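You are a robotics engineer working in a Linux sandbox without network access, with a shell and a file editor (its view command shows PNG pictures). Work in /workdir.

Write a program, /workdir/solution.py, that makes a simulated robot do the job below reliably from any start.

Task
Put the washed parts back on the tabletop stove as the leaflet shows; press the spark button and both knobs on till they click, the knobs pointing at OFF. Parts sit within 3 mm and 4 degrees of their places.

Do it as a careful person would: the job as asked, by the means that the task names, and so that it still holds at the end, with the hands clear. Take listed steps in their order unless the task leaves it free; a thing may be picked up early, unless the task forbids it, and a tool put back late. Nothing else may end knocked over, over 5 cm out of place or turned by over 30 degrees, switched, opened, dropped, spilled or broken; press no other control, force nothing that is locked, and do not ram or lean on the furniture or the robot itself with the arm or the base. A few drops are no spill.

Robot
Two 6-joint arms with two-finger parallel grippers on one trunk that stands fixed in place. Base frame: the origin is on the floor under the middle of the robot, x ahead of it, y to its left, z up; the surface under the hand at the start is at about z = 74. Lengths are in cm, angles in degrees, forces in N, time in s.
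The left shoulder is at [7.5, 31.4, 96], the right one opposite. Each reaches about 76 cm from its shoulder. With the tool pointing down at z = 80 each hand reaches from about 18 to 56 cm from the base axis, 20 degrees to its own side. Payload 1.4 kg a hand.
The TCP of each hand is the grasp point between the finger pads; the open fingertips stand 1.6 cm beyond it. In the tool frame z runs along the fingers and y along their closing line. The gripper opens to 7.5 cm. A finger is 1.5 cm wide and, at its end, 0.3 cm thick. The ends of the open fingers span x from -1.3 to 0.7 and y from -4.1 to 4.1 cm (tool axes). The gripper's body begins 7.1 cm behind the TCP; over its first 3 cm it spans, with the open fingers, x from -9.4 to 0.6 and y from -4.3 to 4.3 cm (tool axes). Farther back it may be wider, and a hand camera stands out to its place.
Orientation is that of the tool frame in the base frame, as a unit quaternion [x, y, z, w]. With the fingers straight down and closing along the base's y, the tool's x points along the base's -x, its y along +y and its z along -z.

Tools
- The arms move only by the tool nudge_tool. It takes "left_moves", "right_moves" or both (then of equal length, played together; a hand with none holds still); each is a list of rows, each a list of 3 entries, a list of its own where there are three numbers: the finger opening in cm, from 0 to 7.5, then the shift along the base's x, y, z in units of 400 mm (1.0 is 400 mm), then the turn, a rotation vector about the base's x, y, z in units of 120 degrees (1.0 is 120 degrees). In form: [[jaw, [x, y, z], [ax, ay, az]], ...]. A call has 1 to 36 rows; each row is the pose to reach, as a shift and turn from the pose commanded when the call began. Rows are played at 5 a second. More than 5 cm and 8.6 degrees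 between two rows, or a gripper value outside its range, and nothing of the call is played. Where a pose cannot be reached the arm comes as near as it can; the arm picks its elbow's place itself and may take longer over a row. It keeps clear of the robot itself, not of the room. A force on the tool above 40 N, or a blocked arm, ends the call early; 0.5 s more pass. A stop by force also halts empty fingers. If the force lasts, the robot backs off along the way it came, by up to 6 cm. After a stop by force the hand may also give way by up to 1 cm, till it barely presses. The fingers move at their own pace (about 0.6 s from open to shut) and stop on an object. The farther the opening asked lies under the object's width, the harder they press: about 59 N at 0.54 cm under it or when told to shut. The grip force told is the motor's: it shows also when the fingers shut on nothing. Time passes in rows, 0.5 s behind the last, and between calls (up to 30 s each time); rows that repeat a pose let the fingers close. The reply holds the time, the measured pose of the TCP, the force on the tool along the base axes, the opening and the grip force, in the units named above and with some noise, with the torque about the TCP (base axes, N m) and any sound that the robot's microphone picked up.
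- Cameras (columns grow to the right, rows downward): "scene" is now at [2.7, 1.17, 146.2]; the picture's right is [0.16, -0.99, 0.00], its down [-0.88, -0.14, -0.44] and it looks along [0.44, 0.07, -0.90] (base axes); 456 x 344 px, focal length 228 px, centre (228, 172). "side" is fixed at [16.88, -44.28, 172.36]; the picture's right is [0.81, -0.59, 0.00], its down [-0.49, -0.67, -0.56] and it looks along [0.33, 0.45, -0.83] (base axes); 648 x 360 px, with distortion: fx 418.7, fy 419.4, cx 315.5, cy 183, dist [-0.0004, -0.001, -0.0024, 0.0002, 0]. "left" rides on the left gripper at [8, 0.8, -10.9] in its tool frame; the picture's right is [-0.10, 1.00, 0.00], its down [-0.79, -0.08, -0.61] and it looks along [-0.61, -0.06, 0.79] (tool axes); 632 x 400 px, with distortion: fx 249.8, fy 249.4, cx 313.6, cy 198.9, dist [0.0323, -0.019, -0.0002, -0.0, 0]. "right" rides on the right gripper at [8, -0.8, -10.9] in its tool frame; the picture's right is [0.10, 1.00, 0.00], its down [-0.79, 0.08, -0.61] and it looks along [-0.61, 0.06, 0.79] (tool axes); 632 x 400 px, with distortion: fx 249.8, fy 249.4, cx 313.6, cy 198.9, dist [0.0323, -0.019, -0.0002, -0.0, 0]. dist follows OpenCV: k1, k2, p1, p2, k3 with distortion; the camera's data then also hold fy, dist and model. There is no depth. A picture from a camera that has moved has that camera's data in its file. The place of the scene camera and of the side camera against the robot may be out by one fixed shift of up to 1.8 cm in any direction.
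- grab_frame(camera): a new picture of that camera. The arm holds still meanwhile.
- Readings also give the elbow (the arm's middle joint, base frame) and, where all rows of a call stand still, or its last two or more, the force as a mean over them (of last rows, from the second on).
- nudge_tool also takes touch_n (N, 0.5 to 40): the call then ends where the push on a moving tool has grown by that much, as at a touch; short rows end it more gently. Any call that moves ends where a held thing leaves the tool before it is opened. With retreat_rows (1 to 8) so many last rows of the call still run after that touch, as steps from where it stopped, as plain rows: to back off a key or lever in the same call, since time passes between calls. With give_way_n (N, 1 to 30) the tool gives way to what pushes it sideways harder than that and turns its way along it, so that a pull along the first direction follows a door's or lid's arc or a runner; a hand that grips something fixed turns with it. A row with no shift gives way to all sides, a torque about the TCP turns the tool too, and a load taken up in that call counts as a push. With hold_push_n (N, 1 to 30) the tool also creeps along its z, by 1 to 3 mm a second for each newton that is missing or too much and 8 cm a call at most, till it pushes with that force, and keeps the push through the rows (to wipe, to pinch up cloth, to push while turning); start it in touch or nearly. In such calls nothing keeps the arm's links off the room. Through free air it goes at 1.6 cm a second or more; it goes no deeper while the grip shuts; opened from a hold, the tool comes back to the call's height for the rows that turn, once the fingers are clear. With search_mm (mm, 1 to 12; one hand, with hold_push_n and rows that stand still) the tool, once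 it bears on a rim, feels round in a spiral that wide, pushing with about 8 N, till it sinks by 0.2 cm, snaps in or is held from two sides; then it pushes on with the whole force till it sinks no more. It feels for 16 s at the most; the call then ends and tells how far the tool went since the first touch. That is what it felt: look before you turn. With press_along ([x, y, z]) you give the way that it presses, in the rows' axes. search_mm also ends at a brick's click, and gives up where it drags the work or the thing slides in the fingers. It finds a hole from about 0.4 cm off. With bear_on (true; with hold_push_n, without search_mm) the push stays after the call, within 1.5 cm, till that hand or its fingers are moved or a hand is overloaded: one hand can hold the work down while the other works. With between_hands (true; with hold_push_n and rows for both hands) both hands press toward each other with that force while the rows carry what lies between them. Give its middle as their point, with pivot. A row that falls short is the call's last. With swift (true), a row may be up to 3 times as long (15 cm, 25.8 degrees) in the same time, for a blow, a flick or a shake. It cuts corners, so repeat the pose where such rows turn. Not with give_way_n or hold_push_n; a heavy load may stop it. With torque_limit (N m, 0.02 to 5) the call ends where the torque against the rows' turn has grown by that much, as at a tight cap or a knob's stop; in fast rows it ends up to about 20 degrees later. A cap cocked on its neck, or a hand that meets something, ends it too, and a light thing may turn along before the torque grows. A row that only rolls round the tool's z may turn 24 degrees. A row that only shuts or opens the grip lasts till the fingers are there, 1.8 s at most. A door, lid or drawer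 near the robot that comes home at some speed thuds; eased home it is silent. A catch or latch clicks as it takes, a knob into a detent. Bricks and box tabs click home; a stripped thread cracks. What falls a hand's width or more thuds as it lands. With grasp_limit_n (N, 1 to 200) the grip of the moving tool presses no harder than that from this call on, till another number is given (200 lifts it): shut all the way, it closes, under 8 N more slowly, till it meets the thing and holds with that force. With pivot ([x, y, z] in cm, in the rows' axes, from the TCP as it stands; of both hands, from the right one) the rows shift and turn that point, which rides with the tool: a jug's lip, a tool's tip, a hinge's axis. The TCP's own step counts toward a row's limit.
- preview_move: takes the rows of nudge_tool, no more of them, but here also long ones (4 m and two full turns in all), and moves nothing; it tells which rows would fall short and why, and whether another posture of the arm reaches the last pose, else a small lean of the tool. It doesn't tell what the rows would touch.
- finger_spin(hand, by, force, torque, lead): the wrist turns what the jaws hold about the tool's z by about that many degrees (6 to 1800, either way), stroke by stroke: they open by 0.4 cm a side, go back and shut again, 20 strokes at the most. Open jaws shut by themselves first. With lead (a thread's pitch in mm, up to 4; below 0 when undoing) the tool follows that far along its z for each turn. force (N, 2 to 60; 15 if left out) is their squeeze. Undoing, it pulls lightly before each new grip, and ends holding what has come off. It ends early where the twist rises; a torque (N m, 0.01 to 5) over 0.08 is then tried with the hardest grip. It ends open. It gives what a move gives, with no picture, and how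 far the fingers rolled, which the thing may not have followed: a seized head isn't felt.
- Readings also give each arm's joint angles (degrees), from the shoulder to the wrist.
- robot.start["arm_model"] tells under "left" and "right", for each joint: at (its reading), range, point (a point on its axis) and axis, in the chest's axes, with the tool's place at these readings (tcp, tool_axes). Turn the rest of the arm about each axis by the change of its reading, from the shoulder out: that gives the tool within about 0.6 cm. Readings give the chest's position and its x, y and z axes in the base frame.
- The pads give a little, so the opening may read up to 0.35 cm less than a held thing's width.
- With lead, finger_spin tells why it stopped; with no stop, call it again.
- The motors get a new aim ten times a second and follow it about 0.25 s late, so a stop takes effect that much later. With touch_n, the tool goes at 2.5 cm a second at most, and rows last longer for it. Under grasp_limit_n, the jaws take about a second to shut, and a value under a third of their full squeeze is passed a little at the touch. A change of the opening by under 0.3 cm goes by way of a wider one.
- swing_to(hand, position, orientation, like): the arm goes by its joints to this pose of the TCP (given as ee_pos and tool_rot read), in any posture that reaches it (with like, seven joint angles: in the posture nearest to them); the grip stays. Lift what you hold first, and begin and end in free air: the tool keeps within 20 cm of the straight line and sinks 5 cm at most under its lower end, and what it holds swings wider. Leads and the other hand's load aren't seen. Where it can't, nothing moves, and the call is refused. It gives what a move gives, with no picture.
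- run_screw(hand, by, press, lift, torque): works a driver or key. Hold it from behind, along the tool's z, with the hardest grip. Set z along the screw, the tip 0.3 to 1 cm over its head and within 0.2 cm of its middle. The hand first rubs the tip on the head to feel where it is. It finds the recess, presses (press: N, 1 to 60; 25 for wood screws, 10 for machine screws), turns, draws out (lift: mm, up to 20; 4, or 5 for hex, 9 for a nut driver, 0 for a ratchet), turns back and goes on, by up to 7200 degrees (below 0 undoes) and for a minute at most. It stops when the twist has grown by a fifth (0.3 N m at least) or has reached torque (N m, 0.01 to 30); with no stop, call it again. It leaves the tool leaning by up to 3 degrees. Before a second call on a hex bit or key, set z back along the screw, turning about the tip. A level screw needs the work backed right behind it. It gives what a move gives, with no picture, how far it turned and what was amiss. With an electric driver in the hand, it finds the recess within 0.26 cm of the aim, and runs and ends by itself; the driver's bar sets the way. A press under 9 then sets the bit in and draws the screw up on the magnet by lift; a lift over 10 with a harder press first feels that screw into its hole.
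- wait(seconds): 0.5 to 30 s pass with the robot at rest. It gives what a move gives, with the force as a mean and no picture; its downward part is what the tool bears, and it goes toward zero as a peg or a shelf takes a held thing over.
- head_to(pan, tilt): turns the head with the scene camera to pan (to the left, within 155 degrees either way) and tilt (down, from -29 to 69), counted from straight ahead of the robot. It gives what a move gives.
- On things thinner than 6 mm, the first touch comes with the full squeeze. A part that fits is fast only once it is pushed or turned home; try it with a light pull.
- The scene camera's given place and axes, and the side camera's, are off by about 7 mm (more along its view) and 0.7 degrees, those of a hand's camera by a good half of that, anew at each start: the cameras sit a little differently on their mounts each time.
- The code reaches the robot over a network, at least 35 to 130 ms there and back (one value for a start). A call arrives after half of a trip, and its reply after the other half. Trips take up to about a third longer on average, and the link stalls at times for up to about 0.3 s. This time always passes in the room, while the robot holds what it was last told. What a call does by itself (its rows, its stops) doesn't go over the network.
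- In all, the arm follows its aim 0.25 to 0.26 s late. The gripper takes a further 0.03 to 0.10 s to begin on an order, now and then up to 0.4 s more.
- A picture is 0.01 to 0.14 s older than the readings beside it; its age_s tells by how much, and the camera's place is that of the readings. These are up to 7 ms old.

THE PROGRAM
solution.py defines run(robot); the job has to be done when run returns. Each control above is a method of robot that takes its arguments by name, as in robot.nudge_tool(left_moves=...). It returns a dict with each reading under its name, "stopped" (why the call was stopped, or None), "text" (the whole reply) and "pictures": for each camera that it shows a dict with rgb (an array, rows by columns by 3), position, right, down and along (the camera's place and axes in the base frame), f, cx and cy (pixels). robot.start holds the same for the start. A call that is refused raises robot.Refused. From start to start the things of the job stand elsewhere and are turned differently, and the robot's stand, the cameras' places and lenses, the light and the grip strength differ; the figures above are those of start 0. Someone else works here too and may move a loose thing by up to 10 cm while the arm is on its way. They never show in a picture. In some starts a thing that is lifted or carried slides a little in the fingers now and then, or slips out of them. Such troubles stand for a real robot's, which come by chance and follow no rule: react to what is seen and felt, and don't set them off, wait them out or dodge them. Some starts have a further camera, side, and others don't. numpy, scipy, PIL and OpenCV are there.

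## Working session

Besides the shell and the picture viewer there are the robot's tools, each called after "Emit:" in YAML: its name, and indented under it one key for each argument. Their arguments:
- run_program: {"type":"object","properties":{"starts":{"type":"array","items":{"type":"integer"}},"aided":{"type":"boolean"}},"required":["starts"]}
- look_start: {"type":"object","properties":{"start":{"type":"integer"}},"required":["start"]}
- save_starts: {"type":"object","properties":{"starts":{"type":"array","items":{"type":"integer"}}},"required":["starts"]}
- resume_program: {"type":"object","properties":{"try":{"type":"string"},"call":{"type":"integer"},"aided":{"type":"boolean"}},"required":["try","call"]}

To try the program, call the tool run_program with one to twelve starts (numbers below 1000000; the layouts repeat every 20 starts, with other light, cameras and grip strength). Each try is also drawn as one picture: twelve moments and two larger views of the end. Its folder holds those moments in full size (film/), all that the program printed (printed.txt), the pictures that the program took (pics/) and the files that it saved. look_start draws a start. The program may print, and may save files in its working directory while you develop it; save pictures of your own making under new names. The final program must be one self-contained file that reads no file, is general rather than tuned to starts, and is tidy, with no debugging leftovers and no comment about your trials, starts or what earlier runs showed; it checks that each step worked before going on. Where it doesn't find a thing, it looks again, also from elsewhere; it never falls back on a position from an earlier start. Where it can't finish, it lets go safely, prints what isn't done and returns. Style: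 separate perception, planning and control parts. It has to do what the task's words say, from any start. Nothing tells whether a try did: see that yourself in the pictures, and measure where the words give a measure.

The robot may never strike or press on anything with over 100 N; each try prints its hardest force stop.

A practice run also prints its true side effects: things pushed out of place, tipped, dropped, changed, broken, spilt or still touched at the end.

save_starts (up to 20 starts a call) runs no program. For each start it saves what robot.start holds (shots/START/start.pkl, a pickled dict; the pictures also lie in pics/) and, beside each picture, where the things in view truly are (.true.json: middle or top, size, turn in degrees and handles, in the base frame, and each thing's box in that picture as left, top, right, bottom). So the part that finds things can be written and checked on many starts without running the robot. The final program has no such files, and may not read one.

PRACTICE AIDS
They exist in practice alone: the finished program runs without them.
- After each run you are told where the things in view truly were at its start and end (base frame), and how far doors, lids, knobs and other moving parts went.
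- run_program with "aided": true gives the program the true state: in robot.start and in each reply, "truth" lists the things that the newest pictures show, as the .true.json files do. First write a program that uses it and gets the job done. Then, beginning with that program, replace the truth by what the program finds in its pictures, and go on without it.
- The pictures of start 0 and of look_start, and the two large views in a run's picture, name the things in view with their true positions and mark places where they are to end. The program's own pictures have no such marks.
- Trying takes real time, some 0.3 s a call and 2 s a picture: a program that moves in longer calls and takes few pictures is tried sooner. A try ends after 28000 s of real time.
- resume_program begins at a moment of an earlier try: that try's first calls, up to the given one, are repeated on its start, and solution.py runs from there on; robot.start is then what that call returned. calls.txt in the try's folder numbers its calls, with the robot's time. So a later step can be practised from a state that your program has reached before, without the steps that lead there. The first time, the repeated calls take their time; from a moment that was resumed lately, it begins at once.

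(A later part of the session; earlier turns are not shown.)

```bash
cd /workdir && cat src/f1_*.py src/f2_*.py
```

```text
# ======================================================================================
# Perception: where the things and the hands are
# ======================================================================================

class Mishap(Exception):
    """A step did not go as planned."""


class Slip(Mishap):
    """The held part has left the fingers."""


class Doubt(Mishap):
    """A part may not be what it was taken for."""

    def __init__(self, part, message):
        super().__init__(message)
        self.part = part


class StoveLost(Mishap):
    """A picture does not show the stove where it should."""


@dataclass(eq=False)
class Part:
    kind: Kind
    pose: np.ndarray
    covariance: np.ndarray
    merit: float = 1.0     # of the sighting that told what it is
    checked: bool = False  # by a closer look
    place: Place = None    # once it is seen to sit there


class Scene:
    """The things on the table, as far as they have been seen."""

    def __init__(self):
        self.stove, self.leaflets, self.boards, self.parts = None, [], [], []
        self.approached = None    # the place to which a part is on its way

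    def landmarks(self, but=None):
        return [(STOVE, self.stove)] + [(p.kind.shape, p.pose) for p in self.parts if p.place and p is not but]

    def things(self, but=None):
        return [(STOVE, self.stove)] + [(p.kind.shape, p.pose) for p in self.parts if p is not but]

    def fixtures(self):
        return [(STOVE, self.stove)] + [(LEAFLET, T) for T in self.leaflets] + [(BOARD, T) for T in self.boards]

    def obstacles(self, but=None):
        return self.fixtures() + self.things(but)[1:]

    def goal(self, place):
        return self.stove @ place.local

    def open_places(self):
        return [place for place in PLACES if not any(p.place is place for p in self.parts)]

    def covered(self, place):
        """Whether a later part sits over this place."""
        return any(gap_between(later.local, place.local) < 1 and later not in self.open_places()
                   for later in PLACES[PLACES.index(place) + 1:])

    def move_stove(self, motion):
        self.stove = motion @ self.stove
        for part in self.parts:
            if part.place:
                part.pose = motion @ part.pose

    def loose(self, kind):
        return [p for p in self.parts if p.kind is kind and not p.place]

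    def missing(self):
        return [kind for kind in KINDS
                if sum(p.kind is kind for p in self.parts) < sum(place.kind is kind for place in PLACES)]

    def admit(self, new):
        """Take in a sighted part, unless better sightings leave no room for it."""
        def clash(part):
            small, large = sorted([part.kind.radius, new.kind.radius])
            return gap_between(part.pose, new.pose) < large < 2.7 * small

        rivals = [p for p in self.parts if clash(p)]
        if new.kind not in self.missing() and not any(p.kind is new.kind for p in rivals):
            rivals.append(min(self.parts, key=lambda p: (p.kind is not new.kind, bool(p.place), p.merit)))
        if all(p.merit < new.merit and not p.place for p in rivals):
            self.parts = [p for p in self.parts if p not in rivals] + [new]

    def resting(self, kind, point):
        """The pose and its covariance of a part that stands on what lies under this point."""
        def outside(T, half):
            return (np.abs(carry(inverse(T), point)[:2]) - half).max()

        off_board = min([outside(T, BOARD_HALF) for T in self.boards], default=0.0)
        if outside(self.stove, STOVE_HALF) < 0:
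            height, lean, rise = STOVE_TOP, 8.0, 0.6
        elif -0.7 < off_board < kind.radius + 0.7:
            height, lean, rise = (TABLE + BOARD_TOP) / 2, min(20 / kind.radius, 9.0), 0.3
        else:
            height, lean, rise = BOARD_TOP if off_board < 0 else TABLE, 0.7, 0.2
        return upright(*point[:2], height), kind.doubt(lean, (0.4, 0.4, rise))

    def track(self, part, view, doubt, upset, fresh):
        """Update a part from a picture; False if it isn't there.

        `doubt` is added to the part's covariance, or the greater `upset` if that fits the picture far better.
        A part that was seen just before (`fresh`) is less readily taken to be upset or gone.
        """
        bodies, others = [(part.kind.shape, pose())], self.things(part)
        lead, least = (0.3, 0.45) if fresh else (0.12, 0.53)
        fit = search_pose(view, bodies, part.pose, part.covariance + doubt, others)
        if fit.support + lead < 0.97:
            wide = search_pose(view, bodies, part.pose, part.covariance + upset, others)
            fit = wide if wide.support > fit.support + lead else fit
        if fit.support < least or fit.seen < 20:
            return False
        spin = 0 if part.kind.period else yaw_of(inverse(part.pose) @ fit.pose)
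        part.pose, part.covariance = fit.pose @ upright(0, 0, 0, -spin), fit.covariance
        return True


class Hand:
    """What is known of one hand: where it is, how its camera sits and what it holds."""

    SLIDE = (4, 11, 4), (0.7, 0.25, 0.7)    # turn and shift of a part that slides, in the tool's axes

    def __init__(self, name, reply, picture):
        self.name, self.error = name, ArmError(name)
        self.note(reply)
        self.lens = View(picture)
        self.stated_mount = inverse(self.error.reading) @ self.lens.stated
        self.mount, self.mount_doubt = self.stated_mount, np.diag(spread(0.4, 0.4) ** 2)
        self.aim, self.jaw = self.error.reading, FULL_OPENING    # where the last order would bring it on average
        self.part, self.hold = None, None    # the part in its fingers, and its pose in the tool's frame
        self.sees_stove = False              # in its newest picture

    @property
    def tool(self):
        return self.error.true_pose()

    def note(self, reply):
        rotation = Rotation.from_quat(reply[f'{self.name}_tool_rot']).as_matrix()
        self.error.follow(pose(rotation, reply[f'{self.name}_ee_pos']))
        self.width = reply[f'{self.name}_grip_width']

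    def calibrate(self, picture):
        """Find how the camera sits from where it shows the empty fingers."""
        view = View(picture)
        view.camera = self.mount
        fit = search_pose(view, [(finger_outline(self.name, self.width), pose())], pose(), self.mount_doubt)
        if fit.support > 0.6:
            self.mount = inverse(fit.pose) @ self.mount
            self.mount_doubt = fit.covariance + np.diag(spread(0.05, 0.02) ** 2)
        return fit.support > 0.6

    def view(self, picture):
        view = View(picture)
        self.error.follow(view.stated @ inverse(self.stated_mount))
        view.camera = self.tool @ self.mount
        view.screens = [(gripper_shape(self.name, self.width), inverse(self.mount))]
        return view

    def window(self, points):
        """Which points (camera frame) are well inside the picture and clear of the open gripper."""
        rays = grid(np.arange(-80, 81), np.arange(-80, 81), [50.0])
        free = self.lens.inside(self.lens.pixels(rays))
        free &= ~gripper_shape(self.name, FULL_OPENING).blocks(carry(self.mount, rays), self.mount[:3, 3])
        free = cv2.erode(free.reshape(161, 161).astype(np.uint8), np.ones((7, 7)))
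        cells = np.clip(50 * points[..., :2] / np.maximum(points[..., 2:], 1e-3) + 80.5, 0, 160).astype(int)
        return free[cells[..., 0], cells[..., 1]]

    def locate(self, view, scene):
        """Correct the hand's pose by what the picture shows of the stove; False if it doesn't show it."""
        tool, held = self.tool, [(self.part.kind.shape, self.tool @ self.hold)] if self.part else []
        frame = pose(position=tool[:3, 3])
        bodies = [(shape, inverse(frame) @ T) for shape, T in scene.landmarks(self.part)]
        fit = search_pose(view, bodies, frame, self.error.uncertainty(), held)
        plain = fit.seen > 1200
        if plain and fit.support < 0.6:
            self.error.allow_for_flex()
            fit = search_pose(view, bodies, frame, self.error.uncertainty(), held)
        if fit.support < (0.57 if plain else 0.73) or fit.seen < 100:
            return False
        self.error.learn(frame @ inverse(fit.pose) @ tool, fit.information)
        view.camera = self.tool @ self.mount
        return True

    def looseness(self, hold, turn_deg, shift_cm):
        """The covariance of a held part's pose if it turns and slides this much between the pads."""
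        axes = self.tool[:3, :3]
        effect = np.kron(np.eye(2), axes)
        effect[3:, :3] = np.cross(axes.T, axes @ hold[:3, 3]).T
        return effect @ np.diag(spread(turn_deg, shift_cm) ** 2) @ effect.T

    def measure_hold(self, view, scene, turn_deg, shift_cm, fresh):
        """Update the held part's pose from a picture; False if it isn't seen in the fingers."""
        part, carried = self.part, self.tool @ self.hold
        axes = np.kron(np.eye(2), carried[:3, :3] @ part.pose[:3, :3].T)
        part.pose, part.covariance = carried, axes @ part.covariance @ axes.T
        doubt, upset = self.looseness(self.hold, turn_deg, shift_cm), self.looseness(self.hold, *self.SLIDE)
        found = scene.track(part, view, doubt, upset, fresh) or self.find_swung(view, scene)
        self.hold = inverse(self.tool) @ part.pose
        return found

    def find_swung(self, view, scene):
        """Look for the held part where it hangs if it has swung far round between the pads."""
        part, pads = self.part, pose(position=(0, 0, 0.8))
        holds = [pads @ pose(turn(1, swing)) @ inverse(pads) @ self.hold for swing in (-55, -28, 28, 55)]
        fits = [search_pose(view, [(part.kind.shape, pose())], self.tool @ hold, self.looseness(hold, *self.SLIDE),
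                            scene.things(part)) for hold in holds]
        for fit in sorted(fits, key=lambda fit: -fit.support):
            if fit.support > 0.7 and fit.seen > 60:
                part.pose, part.covariance = fit.pose, fit.covariance
                return True
        return False


# ======================================================================================
# Perception: finding things whose place is not known
# ======================================================================================

def scan(view, shape, T, offsets, others=(), count=48):
    """How well the picture bears out the shape at T when it is shifted by each of the offsets."""
    outline = outline_of(view, [(shape, pose())], T, others, count)
    if outline is None:
        return np.zeros(len(offsets))
    points, normal, tone = outline
    to_camera = inverse(view.camera)
    seen = carry(to_camera @ T, points) + (offsets @ to_camera[:3, :3].T)[:, None]
    return view.agreement(view.pixels(seen.astype(np.float32)), normal, tone).mean(1)


def find_large(view, shape, guess, half, sigma, others=()):
    """Fit a large thing that stands within `half` (x, y) of the guess, turned by up to 24 degrees."""
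    offsets = grid(*(steps(-h, h, 1.0) for h in half), [0.0])
    trials = [pose(turn(2, yaw) @ guess[:3, :3], guess[:3, 3]) for yaw in range(-24, 25, 3)]
    scores = np.array([scan(view, shape, T, offsets, others, 100) for T in trials])
    i, j = np.unravel_index(scores.argmax(), scores.shape)
    return search_pose(view, [(shape, pose())], shifted(trials[i], offsets[j]), sigma, others)


def find_stove(view):
    """The stove's pose from the head's picture, whose camera is corrected to see it level."""
    fit = find_large(view, STOVE, upright(45, 5, STOVE_TOP), (22, 35), spread((0.7, 0.7, 2), 1.2))
    if fit.support < 0.6:
        return None
    stove = upright(*fit.pose[:2, 3], STOVE_TOP, yaw_of(fit.pose))
    view.camera = stove @ inverse(fit.pose) @ view.camera
    return stove


def find_boards(view, stove):
    """The draining boards on either side of the stove."""
    green, sigma = view.greenness(), spread((0.3, 0.3, 2), (1, 1, 0.2))
    fits = [find_large(green, BOARD, stove @ upright(0, side * 35, BOARD_TOP - STOVE_TOP), (10, 10), sigma,
                       [(STOVE, stove)]) for side in (1, -1)]
    return [upright(*fit.pose[:2, 3], BOARD_TOP, yaw_of(fit.pose)) for fit in fits if fit.support > 0.45]


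def find_leaflets(view, stove):
    """The leaflet, which leans back on its stand behind the stove."""
    guess = stove @ upright(27, 0, TABLE - STOVE_TOP) @ pose(turn(1, -58)) @ upright(15, 0, 0)
    fit = find_large(view, LEAFLET, guess, (10, 14), spread((0.5, 2, 2), (1, 1, 0.5)), [(STOVE, stove)])
    return [fit.pose] if fit.support > 0.6 else []


class Coverage:
    """Tiles on the table and on the stove's top, and how much each of them needs a look."""

    TILE = STOVE_HALF / [2, 3]

    def __init__(self, stove):
        local = grid(np.arange(-3, 5) + 0.5, np.arange(-10, 10) + 0.5) * self.TILE
        on_stove = (np.abs(local) < STOVE_HALF).all(1)
        self.tiles = carry(stove, np.c_[local, np.where(on_stove, 0, (TABLE + BOARD_TOP) / 2 - STOVE_TOP)])
        beside = (np.abs(local[:, 1]) > 10) & (np.abs(local[:, 1]) < 52) & (local[:, 0] < 27)
        self.need = np.where(beside & ~on_stove, 1.0, 0.2)
        self.cameras = []    # of the looks so far

    def expect(self, points, radius):
        """Something may have come to lie within the radius of one of these points."""
        distance = np.linalg.norm(self.tiles[:, None, :2] - np.reshape(points, (-1, 3))[:, :2], axis=2).min(1)
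        self.need = np.maximum(self.need, 0.1 + 2 / (1 + (distance / radius) ** 4))
        self.cameras = []

    def note(self, camera, quality):
        self.need *= 1 - 0.85 * quality
        self.cameras.append(camera)


def has_colour(view, kind, T, others):
    paint = kind.paint
    face = view.colour(carry(T, circle(*paint.face)), others)
    if not all(low <= ratio <= high for ratio, (low, high) in zip(face[1:] / face[:-1], paint.colour)):
        return False
    return not face.mean() > paint.shade * view.colour(carry(T, circle(kind.radius + 1.2, 0)), others).mean()


def has_spot(view, kind, T, others):
    paint = kind.paint
    if paint.contrast is None:
        return True
    spot, face = (view.colour(carry(T, points), others).mean() for points in ([paint.spot], circle(*paint.face)))
    return paint.contrast[0] < spot / face < paint.contrast[1]


def candidates(view, kind, tiles):
    """The points on these tiles where the picture suggests the outline of a part of this kind."""
    offsets = grid(*(steps(-side / 2, side / 2, 0.4) for side in Coverage.TILE), [0.0])
    scores = np.concatenate([scan(view, kind.foot or kind.shape, pose(position=tile), offsets) for tile in tiles])
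    points = (tiles[:, None] + offsets).reshape(-1, 3)
    for _ in range(15):
        best = scores.argmax()
        if scores[best] < 0.45:
            break
        yield points[best]
        scores[np.linalg.norm(points - points[best], axis=1) < kind.radius] = 0


def guesses(view, scene, kind, tiles):
    """Poses, with their covariances, at which a part of this kind may stand."""
    eye = view.camera[:3, 3]
    for point in candidates(view, kind, tiles):
        guess, covariance = scene.resting(kind, point)
        guess[:3, 3] = eye + (point - eye) * (guess[2, 3] - eye[2]) / (point[2] - eye[2])
        yield guess, covariance
    if scene.approached and scene.approached.kind is kind and kind in scene.missing():
        guess, covariance = raised(scene.goal(scene.approached), 0.4), kind.doubt(10, (1.0, 1.0, 0.5))
        yield search_pose(view, [(kind.shape, pose())], guess, covariance, scene.landmarks()).pose, covariance


def fit_parts(view, kind, guess, covariance, others):
    """The parts of this kind, however turned, that the picture may show near the guess."""
    if not has_colour(view, kind, guess, others):
        return
    if kind.period:
        offsets, covariance[2, 2] = grid(*[steps(-0.5, 0.5, 0.17)] * 2, [0.0]), np.radians(9) ** 2
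        trials = [guess @ upright(0, 0, 0, yaw) for yaw in np.arange(0, kind.period, 6 if kind.radius > 4 else 10)]
        guess = max(trials, key=lambda T: scan(view, kind.shape, T, offsets, count=100).max())
    elif not has_spot(view, kind, guess, others):
        return
    for yaw in range(0, kind.period or 1, 180):
        fit = search_pose(view, [(kind.shape, pose())], guess @ upright(0, 0, 0, yaw), covariance, others, tries=1)
        if fit.support > 0.64 and fit.seen > 25 and all(test(view, kind, fit.pose, others)
                                                        for test in (has_colour, has_spot)):
            edges = kind.shape.facing(carry(inverse(fit.pose), view.camera[:3, 3]))
            shown = view.open_to(carry(inverse(view.camera) @ fit.pose, edges.points),
                                 [(shape, inverse(view.camera) @ T) for shape, T in others]).mean()
            if shown > 0.55:
                yield Part(kind, fit.pose, fit.covariance, fit.support * shown * (fit.seen / kind.radius) ** 0.1)


def has_gone(view, part, others):
    """Whether the picture plainly shows the spot where a loose part was, but not the part."""
    to_camera = inverse(view.camera)
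    around = carry(to_camera @ part.pose, circle(part.kind.radius + 0.5, 0.5))
    if (np.linalg.norm(around, axis=1).max() > 40
            or not view.open_to(around, [(shape, to_camera @ T) for shape, T in others]).all()):
        return False
    offsets = grid(*[steps(-1.0, 1.0, 0.2)] * 2, [0.0])
    scores = scan(view, part.kind.foot or part.kind.shape, part.pose, offsets, others)
    return scores.max() < 0.4 or not has_colour(view, part.kind, shifted(part.pose, offsets[scores.argmax()]), others)


def find_parts(view, scene, kinds, tiles):
    """Add to the scene the parts of these kinds that the picture shows on the tiles."""
    others = scene.landmarks() + [(LEAFLET, T) for T in scene.leaflets]
    for kind in kinds:
        for guess, covariance in guesses(view, scene, kind, tiles):
            for part in fit_parts(view, kind, guess, covariance, others):
                scene.admit(part)
```

```bash
cd /workdir && cat src/g_*.py src/h_*.py
```

```text
# ======================================================================================
# Planning: grips, viewpoints and routes
# ======================================================================================

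HOVER = 5.5          # a hand comes straight down from this height over its work
RELAY_COST = 2.2     # of setting a part down on the way to take it anew


class Relief:
    """The height of whatever stands around, on a grid."""

    CELL, CORNER, CELLS = 0.2, np.array([-10.0, -95.0]), np.array([600, 950])
    ROBOT = [grid(steps(-10, front, 0.4), steps(-side, side, 0.4), [top])
             for front, side, top in ((13.0, 38, 103.0), (17.2, 56, 86.0))]

    def __init__(self, bodies):
        self.height = np.full(self.CELLS, TABLE, np.float32)
        for points in self.ROBOT + [carry(T, shape.cloud) for shape, T in bodies]:
            np.maximum.at(self.height, self.cells(points), points[:, 2].astype(np.float32))
        self.widened = {}

    def cells(self, points):
        return tuple(np.clip(((points[..., i] - self.CORNER[i]) / self.CELL).astype(np.int32), 0, self.CELLS[i] - 1)
                     for i in (0, 1))

    def under(self, points, margin):
        """The greatest height within the margin around each point."""
        if margin not in self.widened:
            size = 2 * round(margin / self.CELL) + 1
            disc = cv2.getStructuringElement(cv2.MORPH_ELLIPSE, (size, size))
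            self.widened[margin] = cv2.dilate(self.height, disc)
        return self.widened[margin][self.cells(points)]

    def shortfall(self, tools, cloud, margin):
        """How far each tool pose must rise to keep the points of the cloud clear."""
        points, room = cloud
        tools, points = tools.astype(np.float32), points.astype(np.float32)
        placed = points @ tools[..., :3, :3].swapaxes(-1, -2) + tools[..., None, :3, 3]
        return (self.under(placed, margin) + room - placed[..., 2]).max(-1)


def strain(hand, tools):
    """How awkward each pose is for the arm; infinite where it is out of reach."""
    posture = Posture(hand.name, hand.error.reading_for(tools))
    cost = (0.4 * (posture.joints[..., 5] / 90) ** 2 + (np.maximum(12 - posture.leeway, 0) / 10) ** 2
            + (np.maximum(2.5 - posture.slack, 0) / 1.5) ** 2)
    return np.where(posture.possible(2.5, 0.2), cost, np.inf)


def stance_cost(hand, relief, tools, opening, easy_lean):
    """The cost of working at each pose with the fingers open, coming straight down to it."""
    cost = strain(hand, tools) + (np.degrees(np.arccos(np.clip(-tools[..., 2, 2], -1, 1))) / easy_lean) ** 2
    left = np.isfinite(cost)
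    if left.any():
        cloud = gripper_cloud(hand.name, opening)
        cost[left] += (0.7 * strain(hand, raised(tools[left], HOVER))
                       + np.where(relief.shortfall(tools[left], cloud, 0.4) > 0, np.inf, 0)
                       + 0.5 * np.clip(relief.shortfall(tools[left], cloud, 1.2), 0, 1))
    return cost


def stances(hand, relief, kind, T, easy_lean, near=None):
    """For each grip on a part at T: its least cost, and the part's frame turned to suit it."""
    grips, weakness = kind.grips
    frames = T @ kind.turns
    tools = frames @ grips[:, None]
    cost = stance_cost(hand, relief, tools, kind.opening, easy_lean) + weakness[:, None]
    if near is not None:
        cost += np.linalg.norm(tools[..., :3, :3] - near[:3, :3], axis=(-2, -1))
    return cost.min(1), frames[cost.argmin(1)]


@dataclass
class Move:
    """One carry of a part: `turn @ grip` is the tool in the part's frame, `goal @ grip` in the room."""
    cost: float
    hand: Hand
    part: Part
    turn: np.ndarray
    grip: np.ndarray
    goal: np.ndarray
    place: Place = None    # None if the part is only set down at the goal

    @property
    def pick(self):
        return self.part.pose @ self.turn @ self.grip


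def best_move(hands, part, picks, drops):
    """The cheapest carry, from each hand's stances at both of its ends."""
    moves = []
    for hand, (pick_cost, frames), (drop_cost, goals) in zip(hands, picks, drops):
        i = (pick_cost + drop_cost).argmin()
        moves.append(Move(pick_cost[i] + drop_cost[i], hand, part, inverse(part.pose) @ frames[i],
                          part.kind.grips[0][i], goals[i]))
    return min(moves, key=lambda move: move.cost)


def free_spots(scene, part):
    """Level places on the stove's front and on the boards where the part can be set down."""
    radius = part.kind.radius
    spots = list(carry(scene.stove, grid([-7.5], [-14.5, -4.75, 4.75, 14.5], [0]))) if radius < 3 else []
    for board in scene.boards:
        points = carry(board, grid(*(steps(-half, half, 4.0) for half in BOARD_HALF - radius - 0.5), [0]))
        spots += list(points[(np.abs(carry(inverse(scene.stove), points)[:, :2]) > STOVE_HALF + radius + 2).any(1)])
    return [spot for spot in spots if all(np.hypot(*(spot - p.pose[:3, 3])[:2]) > radius + p.kind.radius + 1.2
                                          for p in scene.parts if p is not part)]


def plan_move(scene, hands, part, place):
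    """The next carry on the part's way to its place: straight there, or to where it is taken anew."""
    kind, goal = part.kind, scene.goal(place)
    relief = Relief(scene.obstacles(part))
    picks = [stances(hand, relief, kind, part.pose, 35) for hand in hands]
    drops = [stances(hand, relief, kind, goal, 22) for hand in hands]
    best = best_move(hands, part, picks, drops)
    best.place = place
    least = RELAY_COST + sum(min(cost.min() for cost, _ in end) for end in (picks, drops))
    if best.cost <= least or not np.isfinite(least):
        return best
    spots = sorted(free_spots(scene, part), key=lambda spot: np.linalg.norm(spot - part.pose[:3, 3])
                   + 1.5 * np.linalg.norm(spot - goal[:3, 3]))
    for tried, spot in enumerate(spots):
        if best.cost < least + 0.15 * tried:
            break
        for yaw in np.arange(0, kind.period or 1, 30):
            relays = [stances(hand, relief, kind, upright(*spot, yaw), 50) for hand in hands]
            move = best_move(hands, part, picks, relays)
            move.cost += RELAY_COST + best_move(hands, part, relays, drops).cost
            best = min(best, move, key=lambda m: m.cost)
    return best


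def hook_cost(hand, relief, tools):
    """The cost of each pose of the shut gripper, where it may all but graze things."""
    cost = strain(hand, tools)
    left = np.isfinite(cost)
    shortfall = relief.shortfall(tools[left], (gripper_cloud(hand.name, 0.0, 0.5)[0], 0.0), 0.2)
    cost[left] += np.where(shortfall < 0.9, 6 * np.maximum(shortfall + 0.5, 0) ** 2, np.inf)
    return cost


def hook_pose(hand, relief, point, near=None):
    """The best tool pose with the shut fingertips at a point."""
    angles = grid(range(-75, 76, 5), range(30, 63, 2), range(-30, 31, 10))
    rotations = np.array([pointing(yaw, tilt) @ turn(2, roll) for yaw, tilt, roll in angles])
    tools = pose(rotations, point - rotations @ (0.45, 0, 1.55))
    cost = hook_cost(hand, relief, tools) + strain(hand, raised(tools, HOVER)) + (angles[:, 2] / 40) ** 2
    if near is not None:
        cost += 8 * np.linalg.norm(rotations - near[:3, :3], axis=(1, 2))
    return tools[cost.argmin()]


def plan_drag(scene, hands, part):
    """How to draw a part by its bore to where it can be taken: the hand, its first and last pose, the shift."""
    kind, relief = part.kind, Relief(scene.obstacles(part))
    shifts = [shift for length in range(4, 13) for shift in circle(length, 0, 24) if kind.hollow and (relief.under(
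        carry(part.pose, circle(kind.radius, 0)) + np.outer(steps(0.2, 1, 0.1), shift)[:, None], 0.2)
        < part.pose[2, 3] + 0.4).all()]
    options = [(stances(hand, relief, kind, shifted(part.pose, shift), 35)[0].min() + 0.1 * np.linalg.norm(shift),
                hand, shift) for hand in hands for shift in shifts]
    for cost, hand, shift in sorted(options, key=lambda option: option[0])[:12]:
        bore = carry(part.pose, (0, 0, kind.hollow))
        first = hook_pose(hand, relief, bore)
        last = hook_pose(hand, relief, bore + shift, first)
        if np.isfinite(cost + hook_cost(hand, relief, between(first, last, steps(0, 1, 0.1))).max()):
            return hand, inverse(part.pose) @ first, inverse(part.pose) @ last, shift
    raise Doubt(part, f'the {kind.name} is out of reach')


def adjust_move(scene, move):
    """The same carry, planned anew for where the part and the hand are now."""
    hand, part = move.hand, move.part
    relief = Relief(scene.obstacles(part))
    picks = stances(hand, relief, part.kind, part.pose, 35, near=hand.tool)
    adjusted = best_move([hand], part, [picks], [stances(hand, relief, part.kind, move.goal, 22 if move.place else 50)])
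    adjusted.place = move.place
    return adjusted


def drop_frame(scene, hand, goal):
    """The goal's frame, turned to suit the way in which the hand holds its part."""
    kind = hand.part.kind
    relief = Relief(scene.obstacles(hand.part))
    for lift in (0.0, 0.15, 0.3, 0.5):
        frames = raised(goal, lift) @ kind.turns
        cost = stance_cost(hand, relief, frames @ inverse(hand.hold), kind.opening, 50)
        if np.isfinite(cost.min()):
            return frames[cost.argmin()]
    return None


def spare_goal(scene, hand):
    """The nearest free place where the hand can set its part down."""
    for spot in sorted(free_spots(scene, hand.part), key=lambda spot: np.linalg.norm(spot - hand.tool[:3, 3]))[:20]:
        for yaw in np.arange(0, hand.part.kind.period or 1, 30):
            goal = upright(*spot, yaw_of(hand.tool @ hand.hold) + yaw)
            if drop_frame(scene, hand, goal) is not None:
                return goal
    raise Mishap(f'there is no room to set the {hand.part.kind.name} down')


def landing(scene, hand):
    """The nearest tool pose that lets the held part, however it hangs, touch down on a free place."""
    kind, relief = hand.part.kind, Relief(scene.obstacles(hand.part))
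    for spot in sorted(free_spots(scene, hand.part), key=lambda spot: np.linalg.norm(spot - hand.tool[:3, 3])):
        for yaw in (0, 45, -45, 90, -90):
            tool = pose(turn(2, yaw) @ hand.tool[:3, :3])
            load = carry(tool @ hand.hold, kind.shape.cloud)
            tool = shifted(tool, spot - [*load[:, :2].mean(0), load[:, 2].min()])
            tool = raised(tool, max(relief.shortfall(tool, gripper_cloud(hand.name, kind.opening), 0.4), 0))
            if tool[2, 3] < spot[2] + 2 * kind.radius + 2 and np.isfinite(strain(hand, raised(tool, [0, 3]))).all():
                return tool
    raise Mishap(f'there is no room to let the {kind.name} go')


def misfit(part, goal):
    """How far a part is from a goal: to the side, upward, and by its greatest angle."""
    local = inverse(goal) @ part.pose
    yaw = abs(wrap(yaw_of(local), part.kind.period)) if part.kind.period else 0.0
    return np.hypot(*local[:2, 3]), local[2, 3], max(lean_of(local), yaw)


def viewpoint(scene, hand, target, distance, avoid=()):
    """The cost and the pose of a clear look at a point, from other sides than the cameras in `avoid`."""
    relief, cloud = Relief(scene.obstacles()), gripper_cloud(hand.name, FULL_OPENING)
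    rotations = np.array([pointing(yaw, tilt) for yaw in range(0, 360, 15) for tilt in range(-15, 46, 5)])
    sight = rotations @ turn(1, -18)[:, 2]
    ranges = distance * np.array([1.0, 1.2, 1.5])[:, None]
    cameras = target - ranges[..., None] * sight
    tools = pose(rotations, cameras - rotations @ hand.mount[:3, 3])
    ray = target - sight[:, None] * np.arange(4.0, 16.0)[:, None]
    cost = (strain(hand, tools) + 3 * (1 + sight[:, 2]) + 3 * (ranges / distance - 1)
            + 3 * (relief.under(ray, 0.4) > ray[..., 2]).any(1)
            + 0.15 * np.linalg.norm(rotations - hand.tool[:3, :3], axis=(1, 2))
            + np.where(relief.shortfall(tools, cloud, 1.6) > -1.5, np.inf, 0))
    for camera in avoid:
        cost += 3 * np.exp(-np.linalg.norm(cameras - camera[:3, 3], axis=-1) / (0.4 * distance))
    best = np.unravel_index(cost.argmin(), cost.shape)
    return cost[best], tools[best]


def sight_quality(hand, relief, cameras, points):
    """From 0 to 1: how well the hand's camera at each pose shows each point of a level surface."""
    ray = points - cameras[:, None, :3, 3]
    distance = np.linalg.norm(ray, axis=-1)
    quality = np.minimum(34 / distance, 1) ** 2 * np.clip((-ray[..., 2] / distance - 0.45) / 0.3, 0, 1)
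    back = (points + 0.8 * UP)[:, None] - (ray / distance[..., None])[:, :, None] * np.c_[[2.0, 4.5, 7.0, 12.0]]
    return quality * hand.window(ray @ cameras[:, :3, :3]) * (relief.under(back, 0.4) < back[..., 2]).all(-1)


def survey_pose(scene, hand, coverage):
    """The pose from which the hand sees most of what needs a look, and the worth of that look."""
    relief, side = Relief(scene.fixtures()), 1 if hand.name == 'left' else -1
    spots = grid(steps(22, 62, 8), scene.stove[1, 3] + side * steps(0, 48, 8), [88.0, 95.0])
    rotations = np.array([pointing(yaw, tilt) for yaw in range(-90, 91, 30) for tilt in (-15, 0, 15, 30)])
    tools = pose(rotations[:, None], spots).reshape(-1, 4, 4)
    tools = tools[strain(hand, tools) < 1]
    cameras = tools @ hand.mount
    worth = sight_quality(hand, relief, cameras, coverage.tiles) @ coverage.need
    for camera in coverage.cameras:
        worth *= 1 - 0.8 * np.exp(-np.linalg.norm(cameras[:, :3, 3] - camera[:3, 3], axis=1) / 8)
    worth /= 1 + 0.1 * np.linalg.norm(tools[:, :3, :3] - hand.tool[:3, :3], axis=(1, 2))
    relief, cloud = Relief(scene.obstacles()), gripper_cloud(hand.name, FULL_OPENING)
    for i in np.argsort(-worth):
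        if relief.shortfall(tools[i], cloud, 1.6) < -2:
            return worth[i], tools[i]
    return 0.0, None


def between(start, end, shares):
    """Poses on the straight way from one pose to another."""
    return displaced(start, np.outer(shares, displacement(end, start)))


def stride(start, end):
    """The length of a step between poses, a turn of 3 degrees counting as 1 cm."""
    step = displacement(end, start)
    return max(np.linalg.norm(step[3:]), np.degrees(np.linalg.norm(step[:3])) / 3)


def sweep(hand, start, end, pull, lean):
    """Poses from start to end, drawn towards the shoulder and leaning outward on the way."""
    def heading(T):
        out = Posture(hand.name, T).out
        bearing = np.degrees(np.arctan2(out[1], out[0]))
        return bearing + wrap(np.degrees(np.arctan2(-T[0, 1], T[1, 1])) - bearing)

    first, last = heading(start), heading(end)
    shares = steps(0, 1, 1 / (stride(start, end) + abs(last - first) / 3 + 2 * abs(pull) + lean / 2 + 1))
    unturned = [pose(turn(2, -yaw) @ T[:3, :3], T[:3, 3]) for yaw, T in ((first, start), (last, end))]
    tools = displaced(between(*unturned, shares), np.outer(np.radians(first + shares * (last - first)), np.eye(6)[2]))
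    out, bulge = Posture(hand.name, tools).out, np.minimum(4 * np.minimum(shares, 1 - shares), 1)[:, None]
    return displaced(tools, bulge * np.c_[np.radians(lean) * np.cross(out, UP), -pull * out])


def outline_in_transit(hand, caution):
    """Points on the gripper and its load, and the room to keep under each; a load may slide and droop."""
    points, room = gripper_cloud(hand.name, round(hand.width * 2 + 0.5) / 2)
    if hand.part:
        load = carry(hand.hold, hand.part.kind.shape.cloud[::3])
        droop = 0.3 * caution * np.linalg.norm(load, axis=1)
        points, room = np.vstack([points, load]), np.r_[room, 0.1 + droop]
    return points, room + 1.2


def route(scene, hand, end):
    """Stretches of poses that take the hand and its load to `end`: up, across and down."""
    start, relief = hand.tool, Relief(scene.obstacles(hand.part))
    detours = grid([0, 3, 6, 10, 15, -5, -10], [0, 10, 20], [1.0, 0.5, 0.0]).tolist()
    for pull, lean, caution in sorted(detours, key=lambda d: abs(d[0]) + d[1] / 2 - 25 * d[2]):
        tools = sweep(hand, start, end, pull, lean)
        cloud = outline_in_transit(hand, caution * min(gap_between(start, end) / 6, 1))
        z = tools[:, 2, 3] + np.maximum(relief.shortfall(tools, cloud, 1.6), 0)
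        z = np.minimum(np.maximum.accumulate(z), np.maximum.accumulate(z[::-1])[::-1])
        tools[:, 2, 3] = (z - 1.2 * np.abs(np.subtract.outer(*[np.arange(len(z))] * 2))).max(1)
        legs = [between(start, tools[0], steps(0, 1, 0.2)), tools, between(tools[-1], end, steps(0, 1, 0.2))]
        way = np.concatenate(legs)
        way = way[np.linalg.norm(way - start, axis=(1, 2)) > 2]
        if not len(way) or Posture(hand.name, hand.error.reading_for(way)).possible(0.5, 0.3 * caution + 0.05).all():
            return legs
    raise Mishap(f'the {hand.name} arm has no free way')


# ======================================================================================
# Control: moving the arms
# ======================================================================================

PARKED = {'left': pose(pointing(0), (25, 48, 99)), 'right': pose(pointing(0), (25, -48, 99))}


class Driver:
    """Moves the hands to true poses and keeps what is known of them up to date."""

    ROWS = 20    # in one call

    def __init__(self, robot, scene):
        self.robot, self.scene = robot, scene
        self.hands = [Hand(name, robot.start, self.picture(name)) for name in HANDS]
        self.active = self.hands[0]
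        self.trail = []     # where the tool has been since it last showed its load
        self.sounds = []

    def picture(self, camera):
        return self.robot.grab_frame(camera=camera)['pictures'][camera]

    def play(self, hand, readings, **guards):
        """Run through poses as the arm reads them; tells whether it came to their end."""
        for first in range(0, len(readings), self.ROWS):
            batch = readings[first:first + self.ROWS]
            moves = [displacement(T, hand.aim) for T in batch]
            rows = [[hand.jaw, (move[3:] / 40).tolist(), (np.degrees(move[:3]) / 120).tolist()] for move in moves]
            try:
                reply = self.robot.nudge_tool(**{f'{hand.name}_moves': rows}, **guards)
            except self.robot.Refused as refusal:
                raise Mishap(f'a move was refused: {refusal}') from None
            for each in self.hands:
                each.note(reply)
            self.sounds.append(str(reply.get('heard')))
            led = reply['stopped'] or 'hold_push_n' in guards
            hand.aim = between(batch[-1], hand.error.reading, [1.0 if led else 0.35])[0]
            reached = np.argmin([stride(T, hand.error.reading) for T in batch])
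            self.trail = self.trail[-4:] + [T[:3, 3] for T in batch[:reached + 1]]
            if hand.part and (hand.width < 0.25 * hand.part.kind.width or 'left the tool' in str(reply['stopped'])):
                raise Slip(f'the {hand.part.kind.name} has slipped from the fingers')
            if reply['stopped']:
                return False
        return True

    def glide(self, hand, end, pace=2.0, **guards):
        """Go straight to a pose, `pace` cm a row."""
        start, end = hand.aim, hand.error.reading_for(end)
        return self.play(hand, between(start, end, steps(0, 1, pace / (stride(start, end) + 1e-3))[1:]), **guards)

    def settle(self, hand, end, **guards):
        """Go to a nearby pose, and go on correcting till the arm has truly come there."""
        for _ in range(4):
            if stride(hand.tool, end) < 0.12 or not self.glide(hand, end, **guards):
                break

    def travel(self, hand, end):
        """Go to a pose by a free way, with the other hand out of it."""
        if hand is not self.active:
            self.park(self.active)
            self.active = hand
        rows = []
        for leg in route(self.scene, hand, end):
            way = np.r_[0, np.cumsum([stride(a, b) for a, b in zip(leg, leg[1:])])]
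            if way[-1] > 0.2:
                at = np.interp(steps(0, way[-1], 2.4)[1:], way, np.arange(len(leg)) * (1 - 1e-9))
                rows += rows[-1:] + [between(leg[int(i)], leg[int(i) + 1], [i % 1])[0] for i in at]
        self.play(hand, hand.error.reading_for(np.array(rows or [end])))
        if stride(hand.tool, end) > 1.5:
            raise Mishap(f'the {hand.name} hand did not get through')

    def park(self, hand):
        if stride(hand.tool, PARKED[hand.name]) > 5:
            self.travel(hand, PARKED[hand.name])

    def set_jaws(self, hand, opening):
        hand.jaw = opening
        self.play(hand, [hand.aim] * 3)

    def press(self, hand, force, **search):
        self.play(hand, [hand.aim] * 6, hold_push_n=force, press_along=[0, 0, -1], **search)

    def rise(self, hand, height):
        """Go straight up, as far as the arm can."""
        ends = raised(hand.tool, steps(height, 0, 0.5))
        for end in ends[Posture(hand.name, hand.error.reading_for(ends)).possible(0.5, 0.05)][:1]:
            self.glide(hand, end, 1.3)

    def clicked(self):
        return any(word in sound for sound in self.sounds for word in ('snap', 'click'))

    def look(self, hand, calibrate=False):
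        """A picture from the hand, which also corrects what is known of its pose."""
        picture = self.picture(hand.name)
        if calibrate:
            hand.calibrate(picture)
        view = hand.view(picture)
        hand.sees_stove = hand.locate(view, self.scene)
        return view

    def overlook(self, pan, tilt):
        """A picture from the head."""
        self.robot.head_to(pan=pan, tilt=tilt)
        return View(self.picture('scene'))
```

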